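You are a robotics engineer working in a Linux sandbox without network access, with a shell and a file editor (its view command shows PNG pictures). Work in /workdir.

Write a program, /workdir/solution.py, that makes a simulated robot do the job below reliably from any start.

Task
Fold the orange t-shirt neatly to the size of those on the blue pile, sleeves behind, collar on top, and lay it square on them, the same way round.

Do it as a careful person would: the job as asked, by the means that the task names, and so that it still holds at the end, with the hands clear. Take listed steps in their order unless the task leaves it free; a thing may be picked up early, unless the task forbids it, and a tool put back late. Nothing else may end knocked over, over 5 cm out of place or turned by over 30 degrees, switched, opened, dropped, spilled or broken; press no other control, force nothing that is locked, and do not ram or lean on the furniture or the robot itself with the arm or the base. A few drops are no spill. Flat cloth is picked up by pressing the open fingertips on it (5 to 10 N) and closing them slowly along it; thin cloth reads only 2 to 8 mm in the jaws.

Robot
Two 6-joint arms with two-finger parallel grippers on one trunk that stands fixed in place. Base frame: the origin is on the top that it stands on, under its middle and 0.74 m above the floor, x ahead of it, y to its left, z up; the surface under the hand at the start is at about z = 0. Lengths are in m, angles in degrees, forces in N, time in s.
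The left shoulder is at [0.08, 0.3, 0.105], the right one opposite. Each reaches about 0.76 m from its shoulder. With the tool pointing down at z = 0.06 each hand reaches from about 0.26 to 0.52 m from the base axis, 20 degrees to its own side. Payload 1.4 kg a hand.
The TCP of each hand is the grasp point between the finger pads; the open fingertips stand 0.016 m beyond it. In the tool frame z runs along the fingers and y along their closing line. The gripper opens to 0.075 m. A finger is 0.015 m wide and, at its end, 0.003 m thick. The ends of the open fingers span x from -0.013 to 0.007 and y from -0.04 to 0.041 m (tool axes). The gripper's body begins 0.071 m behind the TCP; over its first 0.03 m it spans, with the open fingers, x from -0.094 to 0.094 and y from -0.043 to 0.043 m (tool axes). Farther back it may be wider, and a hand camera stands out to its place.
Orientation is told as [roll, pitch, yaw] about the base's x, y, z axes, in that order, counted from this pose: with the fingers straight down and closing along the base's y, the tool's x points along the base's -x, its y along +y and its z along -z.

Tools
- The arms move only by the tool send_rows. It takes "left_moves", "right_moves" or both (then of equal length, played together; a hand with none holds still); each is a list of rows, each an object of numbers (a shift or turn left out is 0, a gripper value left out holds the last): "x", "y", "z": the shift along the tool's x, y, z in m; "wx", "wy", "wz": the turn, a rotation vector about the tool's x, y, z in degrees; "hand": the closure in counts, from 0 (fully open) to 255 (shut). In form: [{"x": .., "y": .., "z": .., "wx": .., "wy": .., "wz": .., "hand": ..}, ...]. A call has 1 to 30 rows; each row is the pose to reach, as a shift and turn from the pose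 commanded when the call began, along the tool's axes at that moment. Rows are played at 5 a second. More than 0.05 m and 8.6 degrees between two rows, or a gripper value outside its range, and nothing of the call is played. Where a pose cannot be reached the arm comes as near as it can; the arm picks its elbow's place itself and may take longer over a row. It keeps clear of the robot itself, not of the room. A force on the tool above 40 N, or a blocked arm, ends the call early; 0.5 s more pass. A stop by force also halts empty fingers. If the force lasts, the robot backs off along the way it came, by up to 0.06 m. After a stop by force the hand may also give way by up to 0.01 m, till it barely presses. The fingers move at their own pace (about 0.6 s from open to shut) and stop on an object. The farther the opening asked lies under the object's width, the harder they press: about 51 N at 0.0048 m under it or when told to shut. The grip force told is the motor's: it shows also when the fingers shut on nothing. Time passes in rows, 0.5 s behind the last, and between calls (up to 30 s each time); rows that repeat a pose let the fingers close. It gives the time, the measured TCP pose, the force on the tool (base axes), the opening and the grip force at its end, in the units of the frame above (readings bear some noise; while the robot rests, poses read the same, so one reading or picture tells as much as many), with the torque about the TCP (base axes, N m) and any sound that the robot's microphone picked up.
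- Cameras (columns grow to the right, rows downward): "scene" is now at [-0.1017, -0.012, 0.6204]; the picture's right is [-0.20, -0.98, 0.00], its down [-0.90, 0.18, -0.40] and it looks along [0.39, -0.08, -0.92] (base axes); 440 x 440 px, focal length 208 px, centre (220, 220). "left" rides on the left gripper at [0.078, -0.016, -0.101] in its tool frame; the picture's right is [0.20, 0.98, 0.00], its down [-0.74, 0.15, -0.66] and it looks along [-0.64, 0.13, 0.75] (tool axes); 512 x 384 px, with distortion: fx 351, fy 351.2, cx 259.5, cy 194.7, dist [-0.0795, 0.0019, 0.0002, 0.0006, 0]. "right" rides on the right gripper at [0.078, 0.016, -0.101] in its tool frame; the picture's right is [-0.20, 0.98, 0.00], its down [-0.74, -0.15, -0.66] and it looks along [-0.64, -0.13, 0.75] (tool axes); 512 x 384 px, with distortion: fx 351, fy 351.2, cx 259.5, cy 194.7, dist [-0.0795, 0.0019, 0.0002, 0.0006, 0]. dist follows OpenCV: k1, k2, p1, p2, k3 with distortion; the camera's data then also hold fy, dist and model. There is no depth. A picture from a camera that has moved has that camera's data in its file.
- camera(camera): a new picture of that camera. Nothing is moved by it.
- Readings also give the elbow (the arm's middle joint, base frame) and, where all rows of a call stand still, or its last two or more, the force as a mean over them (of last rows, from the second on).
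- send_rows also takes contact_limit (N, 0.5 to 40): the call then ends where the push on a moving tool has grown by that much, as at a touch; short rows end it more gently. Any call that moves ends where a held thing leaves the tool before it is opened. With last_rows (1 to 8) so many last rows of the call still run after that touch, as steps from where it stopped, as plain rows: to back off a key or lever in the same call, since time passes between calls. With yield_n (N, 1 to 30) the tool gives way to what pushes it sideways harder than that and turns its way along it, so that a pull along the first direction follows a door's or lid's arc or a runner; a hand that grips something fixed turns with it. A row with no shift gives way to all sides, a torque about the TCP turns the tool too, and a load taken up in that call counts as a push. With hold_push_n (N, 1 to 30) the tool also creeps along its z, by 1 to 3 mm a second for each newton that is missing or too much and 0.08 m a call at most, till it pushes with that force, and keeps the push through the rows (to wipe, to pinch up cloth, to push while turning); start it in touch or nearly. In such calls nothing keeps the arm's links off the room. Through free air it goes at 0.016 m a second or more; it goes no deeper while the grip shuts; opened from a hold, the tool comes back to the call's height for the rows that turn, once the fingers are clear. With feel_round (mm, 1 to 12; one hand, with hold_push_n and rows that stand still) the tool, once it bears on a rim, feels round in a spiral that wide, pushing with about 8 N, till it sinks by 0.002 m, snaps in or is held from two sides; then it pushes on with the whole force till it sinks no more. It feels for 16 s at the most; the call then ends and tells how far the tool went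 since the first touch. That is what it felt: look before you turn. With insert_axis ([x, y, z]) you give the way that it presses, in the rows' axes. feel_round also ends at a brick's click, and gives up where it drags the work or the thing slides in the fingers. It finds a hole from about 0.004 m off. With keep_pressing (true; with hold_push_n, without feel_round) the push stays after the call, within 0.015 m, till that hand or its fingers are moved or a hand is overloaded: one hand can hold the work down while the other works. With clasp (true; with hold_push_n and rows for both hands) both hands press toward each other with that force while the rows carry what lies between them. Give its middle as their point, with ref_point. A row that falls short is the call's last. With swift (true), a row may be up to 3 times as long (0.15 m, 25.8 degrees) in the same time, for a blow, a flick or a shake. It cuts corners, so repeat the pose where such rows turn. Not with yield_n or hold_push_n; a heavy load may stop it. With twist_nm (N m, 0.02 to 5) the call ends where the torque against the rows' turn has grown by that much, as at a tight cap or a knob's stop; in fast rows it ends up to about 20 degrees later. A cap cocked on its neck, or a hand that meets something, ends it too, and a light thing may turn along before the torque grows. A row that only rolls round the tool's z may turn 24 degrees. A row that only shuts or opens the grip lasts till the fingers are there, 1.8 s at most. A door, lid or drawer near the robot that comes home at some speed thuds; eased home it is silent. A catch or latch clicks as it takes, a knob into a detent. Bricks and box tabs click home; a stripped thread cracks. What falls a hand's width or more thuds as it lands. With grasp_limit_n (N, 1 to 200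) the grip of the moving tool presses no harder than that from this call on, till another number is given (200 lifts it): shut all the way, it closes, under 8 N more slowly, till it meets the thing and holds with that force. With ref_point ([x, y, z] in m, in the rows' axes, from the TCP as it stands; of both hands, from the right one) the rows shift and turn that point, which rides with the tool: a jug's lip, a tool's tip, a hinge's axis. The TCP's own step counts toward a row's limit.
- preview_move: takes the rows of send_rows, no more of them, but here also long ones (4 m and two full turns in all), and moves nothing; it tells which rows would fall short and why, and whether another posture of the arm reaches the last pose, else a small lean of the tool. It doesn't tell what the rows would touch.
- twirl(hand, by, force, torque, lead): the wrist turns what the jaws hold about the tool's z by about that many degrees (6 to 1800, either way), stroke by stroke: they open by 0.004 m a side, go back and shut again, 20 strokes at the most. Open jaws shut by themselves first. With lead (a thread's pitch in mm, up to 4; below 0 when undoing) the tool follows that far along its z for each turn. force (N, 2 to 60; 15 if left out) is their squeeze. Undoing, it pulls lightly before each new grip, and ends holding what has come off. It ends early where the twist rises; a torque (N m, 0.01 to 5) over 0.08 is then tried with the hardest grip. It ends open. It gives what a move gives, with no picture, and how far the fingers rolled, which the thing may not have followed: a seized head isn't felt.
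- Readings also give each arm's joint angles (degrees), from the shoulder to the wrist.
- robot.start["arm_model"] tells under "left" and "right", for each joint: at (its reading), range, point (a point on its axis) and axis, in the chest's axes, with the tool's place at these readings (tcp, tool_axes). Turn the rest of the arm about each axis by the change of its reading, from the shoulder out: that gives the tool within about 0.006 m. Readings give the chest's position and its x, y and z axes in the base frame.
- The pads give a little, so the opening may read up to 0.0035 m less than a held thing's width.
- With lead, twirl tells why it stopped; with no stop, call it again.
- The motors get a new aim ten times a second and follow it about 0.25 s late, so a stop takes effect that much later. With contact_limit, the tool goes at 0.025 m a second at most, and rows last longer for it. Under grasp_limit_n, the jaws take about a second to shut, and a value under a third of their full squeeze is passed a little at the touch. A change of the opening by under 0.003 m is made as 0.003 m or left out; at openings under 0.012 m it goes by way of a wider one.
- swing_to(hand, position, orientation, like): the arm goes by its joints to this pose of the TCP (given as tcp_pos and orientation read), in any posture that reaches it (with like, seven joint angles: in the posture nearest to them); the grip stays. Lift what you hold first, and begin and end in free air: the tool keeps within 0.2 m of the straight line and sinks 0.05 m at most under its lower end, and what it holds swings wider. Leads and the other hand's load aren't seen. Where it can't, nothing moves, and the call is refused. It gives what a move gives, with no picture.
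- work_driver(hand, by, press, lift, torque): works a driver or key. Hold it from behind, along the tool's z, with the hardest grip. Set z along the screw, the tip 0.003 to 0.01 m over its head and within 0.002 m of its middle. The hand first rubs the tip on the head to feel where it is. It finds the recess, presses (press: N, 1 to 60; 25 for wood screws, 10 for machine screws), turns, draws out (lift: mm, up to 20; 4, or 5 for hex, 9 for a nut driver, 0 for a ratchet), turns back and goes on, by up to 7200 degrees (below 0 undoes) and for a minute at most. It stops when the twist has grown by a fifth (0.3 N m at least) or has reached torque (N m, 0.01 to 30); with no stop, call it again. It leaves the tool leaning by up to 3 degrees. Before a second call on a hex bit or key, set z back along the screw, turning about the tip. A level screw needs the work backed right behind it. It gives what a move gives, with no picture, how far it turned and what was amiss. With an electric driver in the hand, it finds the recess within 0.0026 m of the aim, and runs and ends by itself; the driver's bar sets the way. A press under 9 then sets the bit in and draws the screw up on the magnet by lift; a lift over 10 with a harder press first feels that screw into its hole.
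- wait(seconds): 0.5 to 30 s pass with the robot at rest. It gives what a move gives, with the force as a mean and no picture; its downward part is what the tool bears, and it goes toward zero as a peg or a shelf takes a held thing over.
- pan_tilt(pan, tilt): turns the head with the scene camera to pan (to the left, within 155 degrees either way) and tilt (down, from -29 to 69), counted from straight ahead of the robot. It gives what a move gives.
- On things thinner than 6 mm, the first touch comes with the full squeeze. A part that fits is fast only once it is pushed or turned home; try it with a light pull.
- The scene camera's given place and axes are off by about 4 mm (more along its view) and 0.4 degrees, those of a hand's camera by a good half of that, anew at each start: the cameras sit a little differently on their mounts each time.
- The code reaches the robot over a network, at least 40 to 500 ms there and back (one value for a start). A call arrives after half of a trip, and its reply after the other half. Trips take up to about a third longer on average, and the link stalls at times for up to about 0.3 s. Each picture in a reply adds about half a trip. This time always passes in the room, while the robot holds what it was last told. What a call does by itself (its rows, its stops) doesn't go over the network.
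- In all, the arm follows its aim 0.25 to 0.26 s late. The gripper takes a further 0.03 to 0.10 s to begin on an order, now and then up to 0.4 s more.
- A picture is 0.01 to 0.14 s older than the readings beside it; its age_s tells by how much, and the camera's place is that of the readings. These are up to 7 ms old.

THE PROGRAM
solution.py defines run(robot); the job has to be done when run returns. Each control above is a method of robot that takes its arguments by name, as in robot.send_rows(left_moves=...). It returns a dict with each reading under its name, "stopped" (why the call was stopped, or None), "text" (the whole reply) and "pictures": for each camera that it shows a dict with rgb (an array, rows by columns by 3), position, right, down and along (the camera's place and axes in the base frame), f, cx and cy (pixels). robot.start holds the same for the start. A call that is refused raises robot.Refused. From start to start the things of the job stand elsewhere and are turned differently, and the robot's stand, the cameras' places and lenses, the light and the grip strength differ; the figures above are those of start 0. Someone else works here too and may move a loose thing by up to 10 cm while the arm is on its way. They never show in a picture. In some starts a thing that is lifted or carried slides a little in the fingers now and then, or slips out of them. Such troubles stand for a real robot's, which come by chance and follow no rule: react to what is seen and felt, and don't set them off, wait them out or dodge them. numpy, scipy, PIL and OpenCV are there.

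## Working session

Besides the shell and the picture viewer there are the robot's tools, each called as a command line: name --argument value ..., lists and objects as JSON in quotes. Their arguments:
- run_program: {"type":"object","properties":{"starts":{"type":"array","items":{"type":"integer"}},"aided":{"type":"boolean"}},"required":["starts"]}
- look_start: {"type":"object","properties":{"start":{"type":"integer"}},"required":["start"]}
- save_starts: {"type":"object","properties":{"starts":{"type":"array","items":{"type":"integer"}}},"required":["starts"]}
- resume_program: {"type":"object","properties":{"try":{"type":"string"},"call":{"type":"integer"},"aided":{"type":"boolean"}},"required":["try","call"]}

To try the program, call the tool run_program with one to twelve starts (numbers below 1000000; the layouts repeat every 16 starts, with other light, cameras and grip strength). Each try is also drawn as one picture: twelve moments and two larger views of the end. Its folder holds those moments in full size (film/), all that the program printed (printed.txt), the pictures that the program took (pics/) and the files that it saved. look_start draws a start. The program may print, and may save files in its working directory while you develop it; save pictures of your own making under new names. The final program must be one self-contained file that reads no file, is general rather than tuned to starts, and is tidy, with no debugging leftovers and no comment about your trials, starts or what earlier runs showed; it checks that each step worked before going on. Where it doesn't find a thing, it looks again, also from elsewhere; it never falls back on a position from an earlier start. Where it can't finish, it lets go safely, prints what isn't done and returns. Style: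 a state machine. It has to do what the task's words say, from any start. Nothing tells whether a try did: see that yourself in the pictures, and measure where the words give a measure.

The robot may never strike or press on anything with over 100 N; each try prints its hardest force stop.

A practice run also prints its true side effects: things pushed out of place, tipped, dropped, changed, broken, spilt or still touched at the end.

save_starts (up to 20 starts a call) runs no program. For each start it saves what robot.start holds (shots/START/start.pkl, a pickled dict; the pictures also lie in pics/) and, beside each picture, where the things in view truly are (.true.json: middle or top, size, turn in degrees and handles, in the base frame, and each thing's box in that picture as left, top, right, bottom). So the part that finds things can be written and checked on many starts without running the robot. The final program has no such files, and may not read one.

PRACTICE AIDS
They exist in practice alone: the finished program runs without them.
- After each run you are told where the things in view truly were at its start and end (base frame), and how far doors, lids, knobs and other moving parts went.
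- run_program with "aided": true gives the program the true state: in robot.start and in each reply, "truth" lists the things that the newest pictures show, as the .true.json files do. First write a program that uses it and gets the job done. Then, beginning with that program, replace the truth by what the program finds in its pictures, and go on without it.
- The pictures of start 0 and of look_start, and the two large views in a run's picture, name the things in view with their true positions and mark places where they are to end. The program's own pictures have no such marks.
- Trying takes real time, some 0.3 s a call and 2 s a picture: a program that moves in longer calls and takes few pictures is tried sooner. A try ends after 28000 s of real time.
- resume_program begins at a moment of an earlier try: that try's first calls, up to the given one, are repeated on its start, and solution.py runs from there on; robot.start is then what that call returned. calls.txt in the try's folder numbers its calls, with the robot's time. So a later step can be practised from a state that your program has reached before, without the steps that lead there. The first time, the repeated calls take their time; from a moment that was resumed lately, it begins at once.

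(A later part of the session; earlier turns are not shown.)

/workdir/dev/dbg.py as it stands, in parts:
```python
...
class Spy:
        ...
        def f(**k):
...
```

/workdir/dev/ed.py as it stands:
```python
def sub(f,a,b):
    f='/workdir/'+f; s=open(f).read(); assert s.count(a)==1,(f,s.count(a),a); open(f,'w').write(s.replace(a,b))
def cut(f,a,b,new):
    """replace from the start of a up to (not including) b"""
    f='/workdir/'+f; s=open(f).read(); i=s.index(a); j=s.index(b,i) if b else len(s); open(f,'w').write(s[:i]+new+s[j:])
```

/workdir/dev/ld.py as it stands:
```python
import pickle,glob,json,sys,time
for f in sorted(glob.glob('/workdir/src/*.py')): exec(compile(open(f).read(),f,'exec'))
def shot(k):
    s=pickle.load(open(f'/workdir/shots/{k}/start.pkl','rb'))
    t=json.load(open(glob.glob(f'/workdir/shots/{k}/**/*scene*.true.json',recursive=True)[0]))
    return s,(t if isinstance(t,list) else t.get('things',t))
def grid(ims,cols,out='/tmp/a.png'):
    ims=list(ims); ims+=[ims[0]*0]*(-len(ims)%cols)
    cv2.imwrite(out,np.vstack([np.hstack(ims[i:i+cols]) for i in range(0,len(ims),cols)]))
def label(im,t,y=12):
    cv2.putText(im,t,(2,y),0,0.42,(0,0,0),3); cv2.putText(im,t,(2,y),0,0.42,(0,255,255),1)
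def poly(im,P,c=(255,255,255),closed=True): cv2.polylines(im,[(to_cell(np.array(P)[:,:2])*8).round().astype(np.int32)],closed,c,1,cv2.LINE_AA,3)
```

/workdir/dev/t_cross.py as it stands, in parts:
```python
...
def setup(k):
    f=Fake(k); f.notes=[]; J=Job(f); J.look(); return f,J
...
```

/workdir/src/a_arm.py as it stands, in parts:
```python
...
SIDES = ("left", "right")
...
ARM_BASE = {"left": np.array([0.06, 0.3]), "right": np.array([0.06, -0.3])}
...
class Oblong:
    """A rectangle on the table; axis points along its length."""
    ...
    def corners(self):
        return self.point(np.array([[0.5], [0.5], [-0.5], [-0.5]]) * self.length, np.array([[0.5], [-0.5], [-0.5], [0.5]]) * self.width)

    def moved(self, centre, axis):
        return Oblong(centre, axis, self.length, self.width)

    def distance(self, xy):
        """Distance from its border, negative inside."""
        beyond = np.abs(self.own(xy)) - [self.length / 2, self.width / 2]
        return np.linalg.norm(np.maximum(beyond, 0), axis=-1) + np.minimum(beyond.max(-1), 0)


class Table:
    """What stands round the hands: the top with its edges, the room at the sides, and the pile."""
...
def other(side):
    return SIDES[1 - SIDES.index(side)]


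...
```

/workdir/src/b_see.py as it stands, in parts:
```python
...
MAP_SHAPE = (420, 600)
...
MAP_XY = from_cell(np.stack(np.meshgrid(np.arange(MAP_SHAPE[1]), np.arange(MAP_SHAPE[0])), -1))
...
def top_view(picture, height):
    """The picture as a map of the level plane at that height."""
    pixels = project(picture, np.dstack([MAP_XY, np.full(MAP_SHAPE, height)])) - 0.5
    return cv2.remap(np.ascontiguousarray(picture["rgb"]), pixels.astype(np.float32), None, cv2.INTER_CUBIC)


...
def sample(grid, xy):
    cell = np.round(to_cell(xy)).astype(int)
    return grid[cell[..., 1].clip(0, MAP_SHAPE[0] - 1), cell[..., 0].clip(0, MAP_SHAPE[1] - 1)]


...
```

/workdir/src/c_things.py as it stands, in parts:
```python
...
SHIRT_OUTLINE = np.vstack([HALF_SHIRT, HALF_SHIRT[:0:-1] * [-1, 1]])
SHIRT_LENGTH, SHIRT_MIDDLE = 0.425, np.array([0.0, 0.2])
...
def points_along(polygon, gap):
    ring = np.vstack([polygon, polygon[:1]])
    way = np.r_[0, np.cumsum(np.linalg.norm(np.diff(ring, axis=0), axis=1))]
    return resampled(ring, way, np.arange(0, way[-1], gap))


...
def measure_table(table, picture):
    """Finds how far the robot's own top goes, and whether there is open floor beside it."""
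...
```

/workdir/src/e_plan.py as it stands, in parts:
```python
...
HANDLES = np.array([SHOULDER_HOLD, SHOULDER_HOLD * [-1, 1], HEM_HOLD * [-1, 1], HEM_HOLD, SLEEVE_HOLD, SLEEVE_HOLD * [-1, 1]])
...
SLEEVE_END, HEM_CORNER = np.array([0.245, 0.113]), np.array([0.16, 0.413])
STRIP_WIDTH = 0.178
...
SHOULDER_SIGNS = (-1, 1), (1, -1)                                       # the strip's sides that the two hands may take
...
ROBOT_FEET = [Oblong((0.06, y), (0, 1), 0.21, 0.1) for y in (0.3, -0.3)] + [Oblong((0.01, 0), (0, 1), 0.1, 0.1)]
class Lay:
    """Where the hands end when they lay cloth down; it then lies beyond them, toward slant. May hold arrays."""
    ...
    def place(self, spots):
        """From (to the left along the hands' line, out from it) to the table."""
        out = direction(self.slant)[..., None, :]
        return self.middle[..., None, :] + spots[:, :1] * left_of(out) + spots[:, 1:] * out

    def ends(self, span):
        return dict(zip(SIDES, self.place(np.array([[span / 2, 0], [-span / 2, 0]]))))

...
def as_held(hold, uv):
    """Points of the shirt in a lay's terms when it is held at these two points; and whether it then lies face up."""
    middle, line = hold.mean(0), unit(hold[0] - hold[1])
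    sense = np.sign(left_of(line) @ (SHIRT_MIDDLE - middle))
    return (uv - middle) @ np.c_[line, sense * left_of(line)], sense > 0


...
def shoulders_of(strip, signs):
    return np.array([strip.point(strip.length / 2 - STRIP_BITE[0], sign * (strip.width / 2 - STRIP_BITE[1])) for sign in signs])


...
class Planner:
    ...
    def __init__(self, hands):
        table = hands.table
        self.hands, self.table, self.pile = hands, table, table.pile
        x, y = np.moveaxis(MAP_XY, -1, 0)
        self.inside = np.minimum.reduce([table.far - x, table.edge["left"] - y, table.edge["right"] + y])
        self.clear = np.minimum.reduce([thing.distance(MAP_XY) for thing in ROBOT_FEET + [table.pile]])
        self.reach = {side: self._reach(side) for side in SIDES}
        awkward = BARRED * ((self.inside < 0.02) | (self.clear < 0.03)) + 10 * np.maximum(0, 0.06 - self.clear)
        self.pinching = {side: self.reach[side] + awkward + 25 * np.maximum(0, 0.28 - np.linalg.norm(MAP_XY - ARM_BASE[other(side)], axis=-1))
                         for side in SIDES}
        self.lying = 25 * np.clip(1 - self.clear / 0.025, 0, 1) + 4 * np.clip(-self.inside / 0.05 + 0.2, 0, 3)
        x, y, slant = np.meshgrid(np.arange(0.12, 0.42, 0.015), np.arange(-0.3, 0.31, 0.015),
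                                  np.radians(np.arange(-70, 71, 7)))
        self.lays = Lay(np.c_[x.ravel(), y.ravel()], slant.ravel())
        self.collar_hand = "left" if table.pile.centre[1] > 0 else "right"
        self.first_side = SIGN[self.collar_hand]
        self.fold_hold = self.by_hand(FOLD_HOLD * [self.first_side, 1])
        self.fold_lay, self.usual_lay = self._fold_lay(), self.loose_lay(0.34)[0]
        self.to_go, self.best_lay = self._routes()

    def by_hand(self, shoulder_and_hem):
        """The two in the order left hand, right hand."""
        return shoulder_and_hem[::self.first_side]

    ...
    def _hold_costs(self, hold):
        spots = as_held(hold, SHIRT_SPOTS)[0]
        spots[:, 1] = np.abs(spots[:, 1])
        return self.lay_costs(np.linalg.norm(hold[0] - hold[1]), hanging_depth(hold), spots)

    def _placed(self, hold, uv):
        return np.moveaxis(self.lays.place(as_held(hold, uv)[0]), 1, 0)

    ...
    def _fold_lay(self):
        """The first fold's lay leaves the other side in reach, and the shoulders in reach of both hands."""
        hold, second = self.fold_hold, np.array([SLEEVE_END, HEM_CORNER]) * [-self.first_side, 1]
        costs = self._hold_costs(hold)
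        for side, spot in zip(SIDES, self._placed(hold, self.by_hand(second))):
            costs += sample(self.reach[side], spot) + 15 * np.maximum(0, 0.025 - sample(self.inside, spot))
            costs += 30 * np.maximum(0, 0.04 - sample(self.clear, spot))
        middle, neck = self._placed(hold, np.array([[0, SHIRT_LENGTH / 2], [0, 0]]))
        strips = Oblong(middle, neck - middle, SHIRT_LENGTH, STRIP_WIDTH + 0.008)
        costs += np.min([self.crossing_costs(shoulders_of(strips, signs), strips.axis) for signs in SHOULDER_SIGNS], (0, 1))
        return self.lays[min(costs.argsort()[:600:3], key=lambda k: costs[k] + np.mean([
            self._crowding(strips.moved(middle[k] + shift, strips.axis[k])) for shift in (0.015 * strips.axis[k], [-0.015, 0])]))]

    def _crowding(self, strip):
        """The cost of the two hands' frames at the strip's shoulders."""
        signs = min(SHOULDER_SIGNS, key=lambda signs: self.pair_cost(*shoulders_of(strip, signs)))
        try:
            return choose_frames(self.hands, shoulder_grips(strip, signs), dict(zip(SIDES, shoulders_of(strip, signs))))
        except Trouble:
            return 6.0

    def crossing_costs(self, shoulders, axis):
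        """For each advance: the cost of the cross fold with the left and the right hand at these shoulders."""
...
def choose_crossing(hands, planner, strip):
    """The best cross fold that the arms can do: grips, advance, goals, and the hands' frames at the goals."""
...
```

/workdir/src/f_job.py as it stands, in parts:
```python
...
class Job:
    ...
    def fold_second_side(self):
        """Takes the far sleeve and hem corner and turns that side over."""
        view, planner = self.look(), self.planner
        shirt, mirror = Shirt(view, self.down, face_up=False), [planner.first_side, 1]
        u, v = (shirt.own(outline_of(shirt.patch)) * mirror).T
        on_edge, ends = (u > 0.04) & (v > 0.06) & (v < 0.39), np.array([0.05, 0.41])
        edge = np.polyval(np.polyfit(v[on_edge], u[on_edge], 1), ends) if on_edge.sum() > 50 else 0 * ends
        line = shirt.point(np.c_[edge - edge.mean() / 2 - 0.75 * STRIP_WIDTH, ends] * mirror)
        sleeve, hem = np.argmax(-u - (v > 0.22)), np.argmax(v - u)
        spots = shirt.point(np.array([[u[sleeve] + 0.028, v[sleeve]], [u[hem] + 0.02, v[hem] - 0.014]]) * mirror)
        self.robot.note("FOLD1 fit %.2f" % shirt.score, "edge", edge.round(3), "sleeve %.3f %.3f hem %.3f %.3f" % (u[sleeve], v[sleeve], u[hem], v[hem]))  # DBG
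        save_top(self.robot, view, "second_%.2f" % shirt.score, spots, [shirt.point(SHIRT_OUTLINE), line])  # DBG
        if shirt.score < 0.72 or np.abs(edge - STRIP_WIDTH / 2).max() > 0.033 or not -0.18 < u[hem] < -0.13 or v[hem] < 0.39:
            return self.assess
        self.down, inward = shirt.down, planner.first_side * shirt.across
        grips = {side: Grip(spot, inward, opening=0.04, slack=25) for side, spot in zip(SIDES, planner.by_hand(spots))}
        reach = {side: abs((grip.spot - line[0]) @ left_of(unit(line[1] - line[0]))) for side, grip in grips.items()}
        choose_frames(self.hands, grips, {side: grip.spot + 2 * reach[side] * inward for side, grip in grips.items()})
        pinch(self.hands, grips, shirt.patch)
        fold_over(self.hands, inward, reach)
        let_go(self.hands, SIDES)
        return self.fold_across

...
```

View /tmp/a.png

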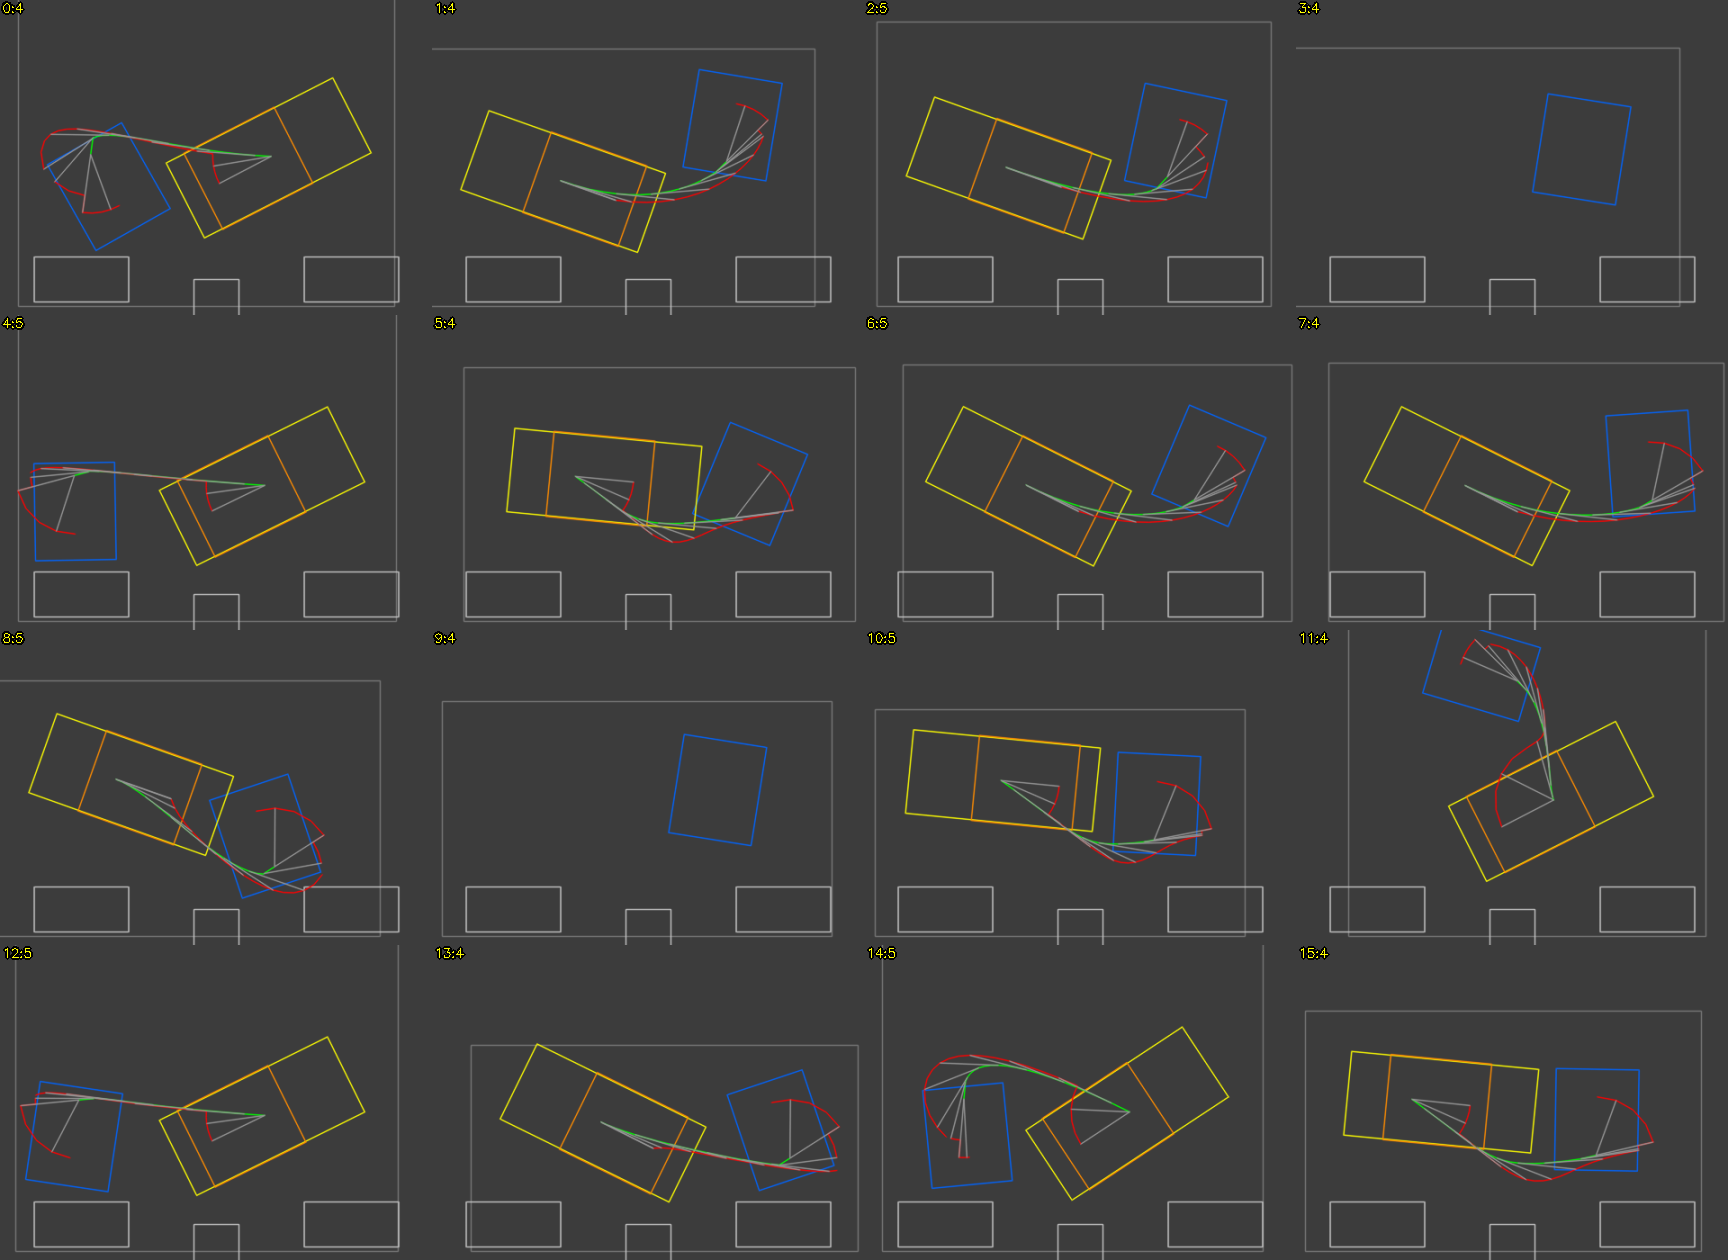

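```bash
cd /workdir; python3 - <<'EOF'
exec(open('/workdir/dev/ed.py').read())
cut('src/e_plan.py','''        for side, spot in zip(SIDES, self._placed(hold, self.by_hand(second)))''','''        middle, neck =''','''        for side, spot in zip(SIDES, self._placed(hold, self.by_hand(second))):
            costs += 1.5 * sample(self.reach[side], spot) + 60 * np.maximum(0, 0.025 - sample(self.inside, spot))
        rim = self._placed(hold, SHIRT_OUTLINE[SHIRT_OUTLINE[:, 0] * self.first_side < 0.14])
        costs += 70 * np.maximum(0, 0.045 - self.pile.distance(rim).min(0))
''')
sub('src/e_plan.py','25 * np.maximum(0, 0.28 - np.linalg.norm(MAP_XY','25 * np.maximum(0, 0.25 - np.linalg.norm(MAP_XY')
sub('src/f_job.py','opening=0.04, slack=25)','opening=0.04, slack=45)')
EOF
cat > dev/t_lay.py <<'EOF'
exec(open('/workdir/dev/t_cross.py').read().split("if __name__")[0])
def one(k):
    t0=time.process_time(); f,J=setup(k); P=J.planner; T=J.table; l=P.fold_lay; hold=P.fold_hold
    O=SHIRT_OUTLINE.copy(); O[:,0]=P.first_side*np.minimum(O[:,0]*P.first_side,0.095)
    pl=lambda uv:l.place(as_held(hold,np.array(uv,float))[0])
    im=np.full(MAP_SHAPE+(3,),60,np.uint8)
    poly(im,[[0,T.edge['left']],[T.far,T.edge['left']],[T.far,-T.edge['right']],[0,-T.edge['right']]],(120,120,120))
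    for o in ROBOT_FEET: poly(im,o.corners(),(200,200,200))
    poly(im,T.pile.corners(),(255,100,0)); poly(im,pl(O),(0,140,255))
    for h,c in (((2,3),(0,255,0)),(((1,2) if P.first_side>0 else (3,0)),(255,0,255))):
        poly(im,P.best_lay[h].place(as_held(HANDLES[list(h)],SHIRT_OUTLINE)[0]),c)
    m,n=pl([[0,0.2125],[0,0]]); strip=Oblong(m,n-m,0.425,0.186)
    sl,hm=pl(np.array([[0.217,0.113],[0.14,0.4]])*[-P.first_side,1])
    try: choose_crossing(J.hands,P,strip); x=' '.join(map(str,f.notes[-1]))
    except Trouble as t: x=str(t)
    print(k,l.middle.round(2),'%.0f'%np.degrees(l.slant),'r sleeve %.2f hem %.2f'%(np.linalg.norm(sl-ARM_BASE[P.collar_hand]),np.linalg.norm(hm-ARM_BASE[other(P.collar_hand)])),'pile %.3f'%T.pile.distance(points_along(pl(O),0.01)).min(),x[9:],'cpu %.0f'%(time.process_time()-t0),flush=True)
    im=cv2.resize(im[40:410,60:540],None,fx=0.9,fy=0.9,interpolation=cv2.INTER_AREA); label(im,str(k)); return im
import multiprocessing as mp
with mp.Pool(2) as p: grid(p.map(one,[int(a) for a in sys.argv[1:]] or range(16),1),4)
EOF
time OMP_NUM_THREADS=1 python3 dev/t_lay.py
```

```text
0 [ 0.24 -0.18] 21 r sleeve 0.49 hem 0.50 pile 0.041 cost 0.9 advance 0.13 room 0.029 (-1, 1) tilts [20, 15, 36, 15] cpu 18
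1 [0.17 0.24] -14 r sleeve 0.50 hem 0.41 pile 0.052 cost 1.3 advance 0.13 room 0.030 (-1, 1) tilts [15, 19, 13, 31] cpu 22
2 [0.21 0.23] -21 r sleeve 0.49 hem 0.46 pile 0.041 cost 1.3 advance 0.13 room 0.030 (-1, 1) tilts [15, 19, 15, 24] cpu 16
3 [0.2  0.23] 0 r sleeve 0.60 hem 0.42 pile 0.039 cost 1.5 advance 0.13 room 0.031 (1, -1) tilts [3, 16, 41, 38] cpu 20
4 [ 0.21 -0.18] 28 r sleeve 0.42 hem 0.48 pile 0.105 cost 0.5 advance 0.13 room 0.031 (-1, 1) tilts [20, 15, 18, 15] cpu 18
5 [0.23 0.17] -14 r sleeve 0.51 hem 0.47 pile 0.021 cost 1.3 advance 0.10 room 0.028 (-1, 1) tilts [25, 15, 29, 25] cpu 12
6 [0.2  0.18] -21 r sleeve 0.45 hem 0.45 pile 0.060 cost 0.6 advance 0.13 room 0.031 (-1, 1) tilts [5, 20, 14, 20] cpu 15
7 [0.2  0.18] -21 r sleeve 0.45 hem 0.45 pile 0.110 cost 0.6 advance 0.13 room 0.031 (-1, 1) tilts [5, 20, 14, 20] cpu 18
8 [0.21 0.26] -7 r sleeve 0.59 hem 0.45 pile -0.001 cost 2.7 advance 0.10 room 0.028 (-1, 1) tilts [35, 6, 26, 39] cpu 11
9 [0.2  0.21] -7 r sleeve 0.55 hem 0.43 pile 0.010  cannot fold the strip where it lies cpu 13
10 [0.17 0.23] -21 r sleeve 0.45 hem 0.42 pile 0.017  cannot fold the strip where it lies cpu 16
11 [ 0.18 -0.13] 21 r sleeve 0.41 hem 0.45 pile 0.038 cost 0.5 advance 0.10 room 0.028 (-1, 1) tilts [16, 5, 17, 5] cpu 16
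12 [ 0.21 -0.15] 21 r sleeve 0.45 hem 0.48 pile 0.077 cost 0.6 advance 0.13 room 0.030 (-1, 1) tilts [20, 5, 33, 5] cpu 18
13 [0.18 0.17] -21 r sleeve 0.43 hem 0.44 pile 0.059 cost 0.6 advance 0.13 room 0.028 (-1, 1) tilts [5, 19, 14, 17] cpu 18
14 [ 0.2  -0.18] 21 r sleeve 0.45 hem 0.45 pile 0.059 cost 0.6 advance 0.13 room 0.030 (-1, 1) tilts [19, 14, 17, 14] cpu 13
15 [0.2  0.21] -7 r sleeve 0.55 hem 0.43 pile 0.047 cost 1.6 advance 0.13 room 0.029 (-1, 1) tilts [30, 10, 31, 27] cpu 15
real	2m17.142s
user	4m6.561s
sys	0m12.174s
```

View /tmp/a.png

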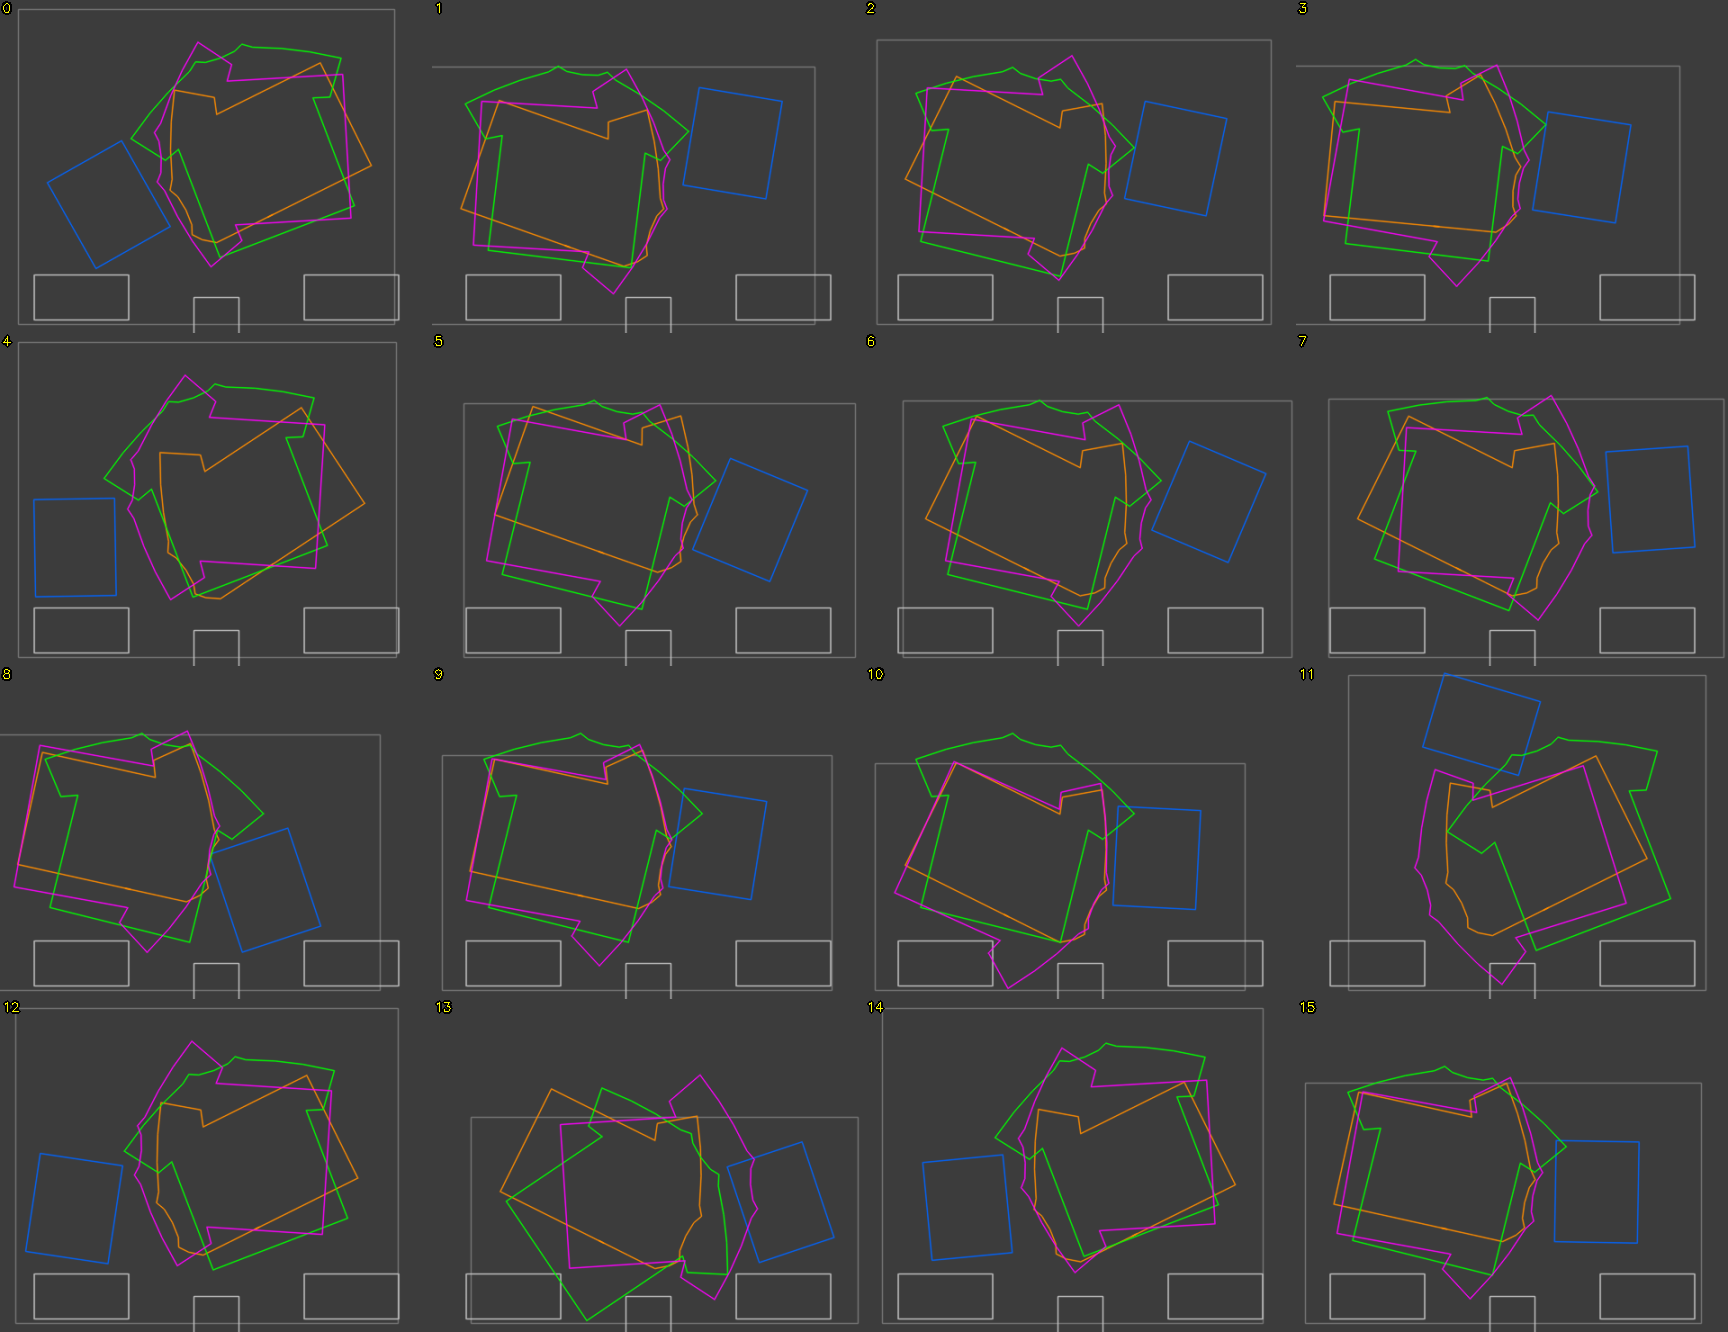

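```bash
cd /workdir; cat > /tmp/t2.py <<'EOF'
exec(open('/workdir/dev/t_cross.py').read().split("if __name__")[0])
np.set_printoptions(precision=1,suppress=True,linewidth=200)
for k,cands in ((9,[(0.165,y,s) for s in (-7,-14) for y in (0.21,0.24,0.27)]+[(0.195,0.24,-7)]),(10,[(0.165,y,s) for s in (-7,-14) for y in (0.21,0.24,0.27)]),(13,[(x,0.15,s) for s in (0,-7,-14) for x in (0.12,0.135,0.15)])):
    f,J=setup(k); P=J.planner; T=J.table; print(k,T.far,T.edge,T.room)
    c=np.array(cands); P.lays=Lay(c[:,:2],np.radians(c[:,2])); hold=P.fold_hold; self=P
    second=np.array([SLEEVE_END, HEM_CORNER]) * [-self.first_side, 1]
    A=P._hold_costs(hold); ends=P._placed(hold,hold)
    B=[1.5*sample(self.reach[side], spot) for side, spot in zip(SIDES, self._placed(hold, self.by_hand(second)))]
    C=[60 * np.maximum(0, 0.025 - sample(self.inside, spot)) for side, spot in zip(SIDES, self._placed(hold, self.by_hand(second)))]
    rim = self._placed(hold, SHIRT_OUTLINE[SHIRT_OUTLINE[:, 0] * self.first_side < 0.14]); D=70 * np.maximum(0, 0.045 - self.pile.distance(rim).min(0))
    middle, neck = self._placed(hold, np.array([[0, SHIRT_LENGTH / 2], [0, 0]])); strips = Oblong(middle, neck - middle, SHIRT_LENGTH, STRIP_WIDTH + 0.008)
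    E=np.min([self.crossing_costs(shoulders_of(strips, signs), strips.axis) for signs in SHOULDER_SIGNS], (0, 1))
    for i in range(len(c)): print(' ',cands[i],'lay %.1f (ends %.1f %.1f)'%(A[i],sample(P.pinching['left'],ends[0][i]),sample(P.pinching['right'],ends[1][i])),'reach',np.array(B)[:,i],'edge',np.array(C)[:,i],'pile %.1f cross %.1f'%(D[i],E[i]),'crowd',np.array([P._crowding(strips.moved(middle[i]+s,strips.axis[i])) for s in (0.015*strips.axis[i],[-0.015,0],[0,0])]),'sh',shoulders_of(strips,(-1,1))[:,i].round(2).tolist())
EOF
python3 /tmp/t2.py
```

```text
9 0.522 {'left': np.float64(0.45799999999999996), 'right': np.float64(0.40800000000000003)} {'left': np.float64(0.44799999999999995), 'right': np.float64(0.398)}
  (0.165, 0.21, -7) lay 14.5 (ends 20.0 0.0) reach [0.  0.9] edge [0.  0.2] pile 2.9 cross 1.9 crowd [6. 6. 6.] sh [[0.18, 0.02], [0.32, -0.01]]
  (0.165, 0.24, -7) lay 14.0 (ends 20.0 0.0) reach [0.2 1.2] edge [0.  0.2] pile 0.8 cross 1.8 crowd [0.9 0.7 0.9] sh [[0.18, 0.05], [0.32, 0.02]]
  (0.165, 0.27, -7) lay 29.9 (ends 40.0 0.7) reach [0.5 1.6] edge [0.  0.2] pile 0.0 cross 1.9 crowd [0.9 0.7 0.8] sh [[0.18, 0.08], [0.32, 0.05]]
  (0.165, 0.21, -14) lay 3.8 (ends 3.3 0.1) reach [0.  0.1] edge [0. 0.] pile 4.2 cross 22.1 crowd [6. 6. 6.] sh [[0.15, 0.02], [0.29, -0.03]]
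  (0.165, 0.24, -14) lay 14.2 (ends 20.0 0.2) reach [0.  0.4] edge [0. 0.] pile 2.1 cross 1.7 crowd [6. 6. 6.] sh [[0.15, 0.05], [0.29, 0.0]]
  (0.165, 0.27, -14) lay 28.7 (ends 40.0 0.9) reach [0.2 0.7] edge [0. 0.] pile 0.0 cross 1.7 crowd [0.8 0.6 0.6] sh [[0.15, 0.08], [0.29, 0.03]]
  (0.195, 0.24, -7) lay 14.0 (ends 20.0 0.0) reach [0.2 1.8] edge [0.9 2. ] pile 0.5 cross 1.9 crowd [0.9 0.9 0.9] sh [[0.21, 0.05], [0.35, 0.02]]
10 0.504 {'left': np.float64(0.45599999999999996), 'right': np.float64(0.366)} {'left': np.float64(0.44599999999999995), 'right': np.float64(0.45599999999999996)}
  (0.165, 0.21, -7) lay 14.0 (ends 20.0 0.0) reach [0.  0.9] edge [0.2 1.3] pile 1.3 cross 1.7 crowd [6.  0.9 0.8] sh [[0.18, 0.02], [0.32, -0.01]]
  (0.165, 0.24, -7) lay 14.0 (ends 20.0 0.0) reach [0.3 1.2] edge [0.2 1.3] pile 0.0 cross 1.7 crowd [0.7 0.7 0.9] sh [[0.18, 0.05], [0.32, 0.02]]
  (0.165, 0.27, -7) lay 30.0 (ends 40.0 0.7) reach [0.5 1.6] edge [0.2 1.3] pile 0.0 cross 1.7 crowd [0.8 0.7 0.8] sh [[0.18, 0.08], [0.32, 0.05]]
  (0.165, 0.21, -14) lay 2.6 (ends 3.4 0.1) reach [0.  0.1] edge [0.9 0. ] pile 2.3 cross 1.4 crowd [6. 6. 6.] sh [[0.15, 0.02], [0.29, -0.03]]
  (0.165, 0.24, -14) lay 14.2 (ends 20.0 0.2) reach [0.  0.3] edge [0.9 0. ] pile 0.2 cross 1.3 crowd [0.8 0.7 0.7] sh [[0.15, 0.05], [0.29, 0.0]]
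  (0.165, 0.27, -14) lay 28.7 (ends 40.0 0.9) reach [0.2 0.7] edge [0.9 0. ] pile 0.0 cross 1.3 crowd [0.6 0.6 0.6] sh [[0.15, 0.08], [0.29, 0.03]]
13 0.458 {'left': np.float64(0.39399999999999996), 'right': np.float64(0.4660000000000001)} {'left': np.float64(0.38399999999999995), 'right': np.float64(0.556)}
  (0.12, 0.15, 0) lay 29.4 (ends 40.5 0.1) reach [0.2 0.3] edge [0.  2.6] pile 0.0 cross 0.8 crowd [0.7 0.7 0.7] sh [[0.15, -0.04], [0.3, -0.05]]
  (0.135, 0.15, 0) lay 29.2 (ends 40.3 0.0) reach [0.2 0.5] edge [0.1 3.4] pile 0.0 cross 0.8 crowd [0.6 0.7 0.6] sh [[0.17, -0.04], [0.31, -0.05]]
  (0.15, 0.15, 0) lay 15.2 (ends 20.2 0.0) reach [0.2 0.8] edge [1.  4.4] pile 0.0 cross 0.8 crowd [0.7 0.6 0.7] sh [[0.18, -0.04], [0.33, -0.05]]
  (0.12, 0.15, -7) lay 23.5 (ends 20.3 13.3) reach [0. 0.] edge [0.2 1.3] pile 0.0 cross 0.7 crowd [1.2 1.2 1.2] sh [[0.13, -0.04], [0.27, -0.07]]
  (0.135, 0.15, -7) lay 14.3 (ends 20.1 0.2) reach [0. 0.] edge [1.1 2.2] pile 0.0 cross 0.7 crowd [0.9 1.2 0.7] sh [[0.15, -0.04], [0.29, -0.07]]
  (0.15, 0.15, -7) lay 14.2 (ends 20.0 0.0) reach [0.  0.1] edge [2.  3.1] pile 0.0 cross 0.7 crowd [0.7 0.7 0.7] sh [[0.16, -0.04], [0.3, -0.07]]
  (0.12, 0.15, -14) lay 42.5 (ends 20.1 40.4) reach [0. 0.] edge [0.9 0. ] pile 0.0 cross 2.1 crowd [6. 6. 6.] sh [[0.11, -0.04], [0.24, -0.09]]
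  (0.135, 0.15, -14) lay 27.5 (ends 20.0 19.3) reach [0. 0.] edge [1.9 0.7] pile 0.0 cross 0.6 crowd [1.5 6.  1.3] sh [[0.12, -0.04], [0.26, -0.09]]
  (0.15, 0.15, -14) lay 17.1 (ends 19.0 5.3) reach [0. 0.] edge [2.7 1.5] pile 0.0 cross 0.6 crowd [1.3 1.3 0.8] sh [[0.14, -0.04], [0.27, -0.09]]
```

```bash
cd /workdir; ls runs/068_start41 runs/068_start41/film | head -40 | tr '\n' ' '; python3 - <<'EOF'
import cv2,glob,numpy as np
ims=[]
for s in (41,42,45,37):
    f=sorted(glob.glob(f'/workdir/runs/068_start{s}/film/*'))[3]; im=cv2.imread(f); ims.append(cv2.resize(im,(560,420),interpolation=cv2.INTER_AREA))
ims2=[cv2.resize(cv2.imread(sorted(glob.glob(f'/workdir/runs/068_start{s}/pics/*scene*.png'))[1]),(560,420)) for s in (41,45)]
cv2.imwrite('/tmp/a.png',np.vstack([np.hstack(ims[:3]),np.hstack(ims[3:]+ims2)]))
EOF
```

```text
runs/068_start41: calls.txt cam005.pkl cam024.pkl cam027.pkl cam028.pkl cam036.pkl cam039.pkl cam040.pkl cam050.pkl cam053.pkl cam054.pkl cam063.pkl cam066.pkl cam067.pkl cam078.pkl cam081.pkl cam082.pkl cam093.pkl cam096.pkl cam097.pkl cam107.pkl cam110.pkl cam111.pkl cam122.pkl cam125.pkl cam126.pkl film film.png log.txt pics printed.txt solution.py t005_spre_0.26U.jpg t024_spre_0.66D.jpg t036_spre_0.47U.jpg t050_spre_0.52D.jpg t063_turn32_0.85D.jpg t078_turn30_1.03U.jpg t093_turn21_1.14D.jpg 
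```

View /tmp/a.png

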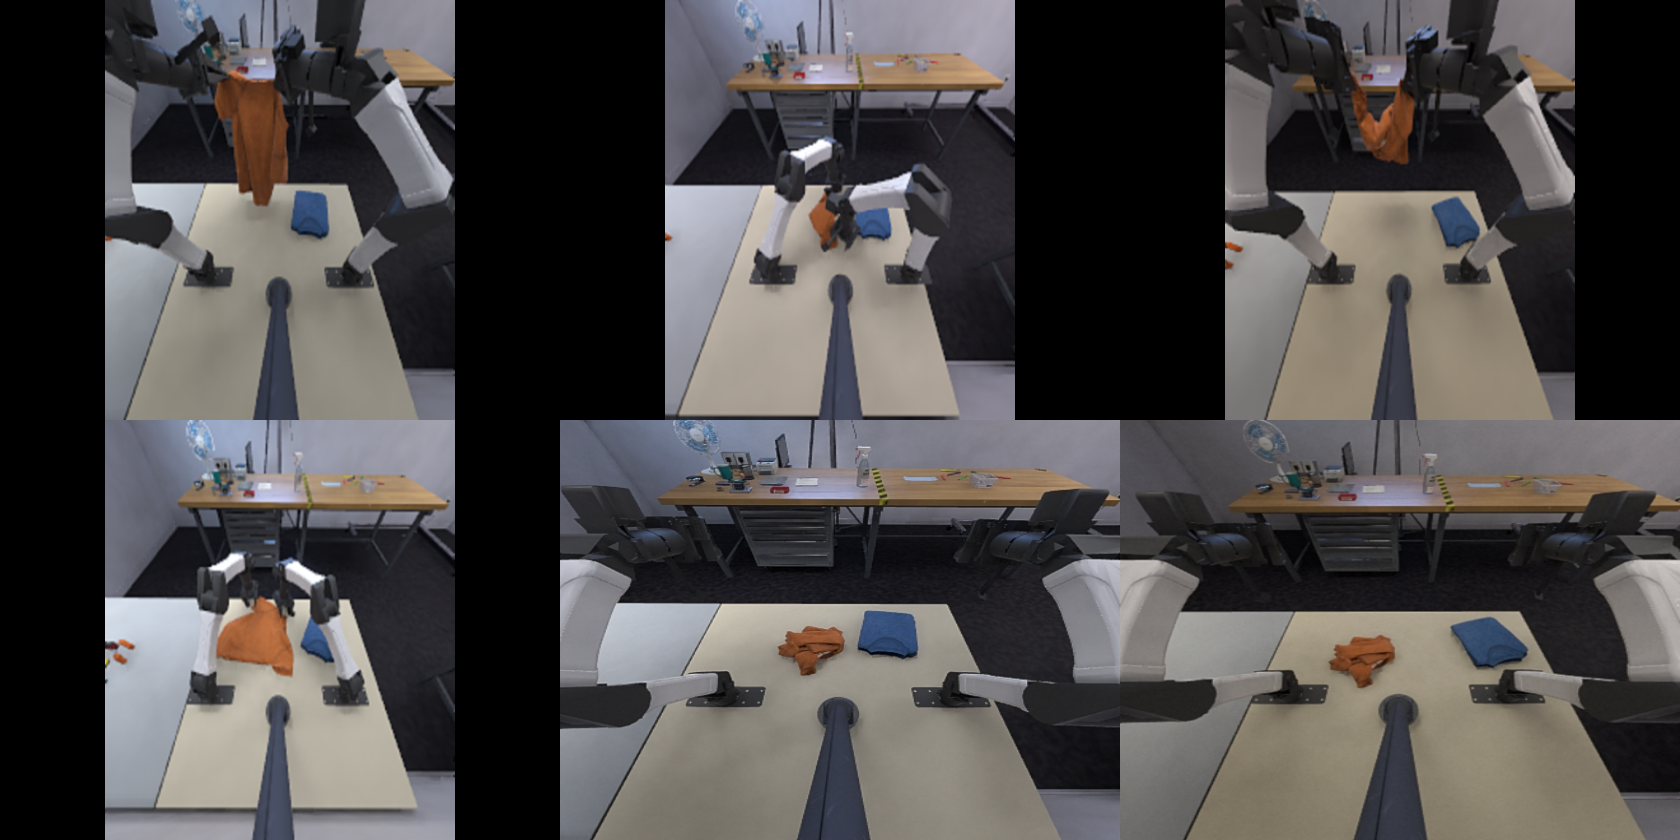

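```bash
cd /workdir; cat > /tmp/t3.py <<'EOF'
exec(open('/workdir/dev/ld.py').read())
ims=[]
for s in (32,43,44,41,45,40):
    p=pickle.load(open(f'/workdir/runs/068_start{s}/cam005.pkl','rb'))['pic']; T=Table(); measure_table(T,p)
    im=top_view(p,0)[...,::-1].copy(); poly(im,[[0,T.edge['left']],[T.far,T.edge['left']],[T.far,-T.edge['right']],[0,-T.edge['right']]],(0,0,255)); label(im,'%d %.2f %.2f %.2f | %.2f %.2f'%(s%16,T.far,*T.edge.values(),*T.room.values())); ims.append(cv2.resize(im,(570,400)))
for s in (32,43,44):
    p=pickle.load(open(f'/workdir/runs/068_start{s}/cam005.pkl','rb'))['pic']; ims.append(cv2.resize(p['rgb'][...,::-1],(570,400)))
grid(ims,3)
EOF
python3 /tmp/t3.py
```

```text
(no output)
```

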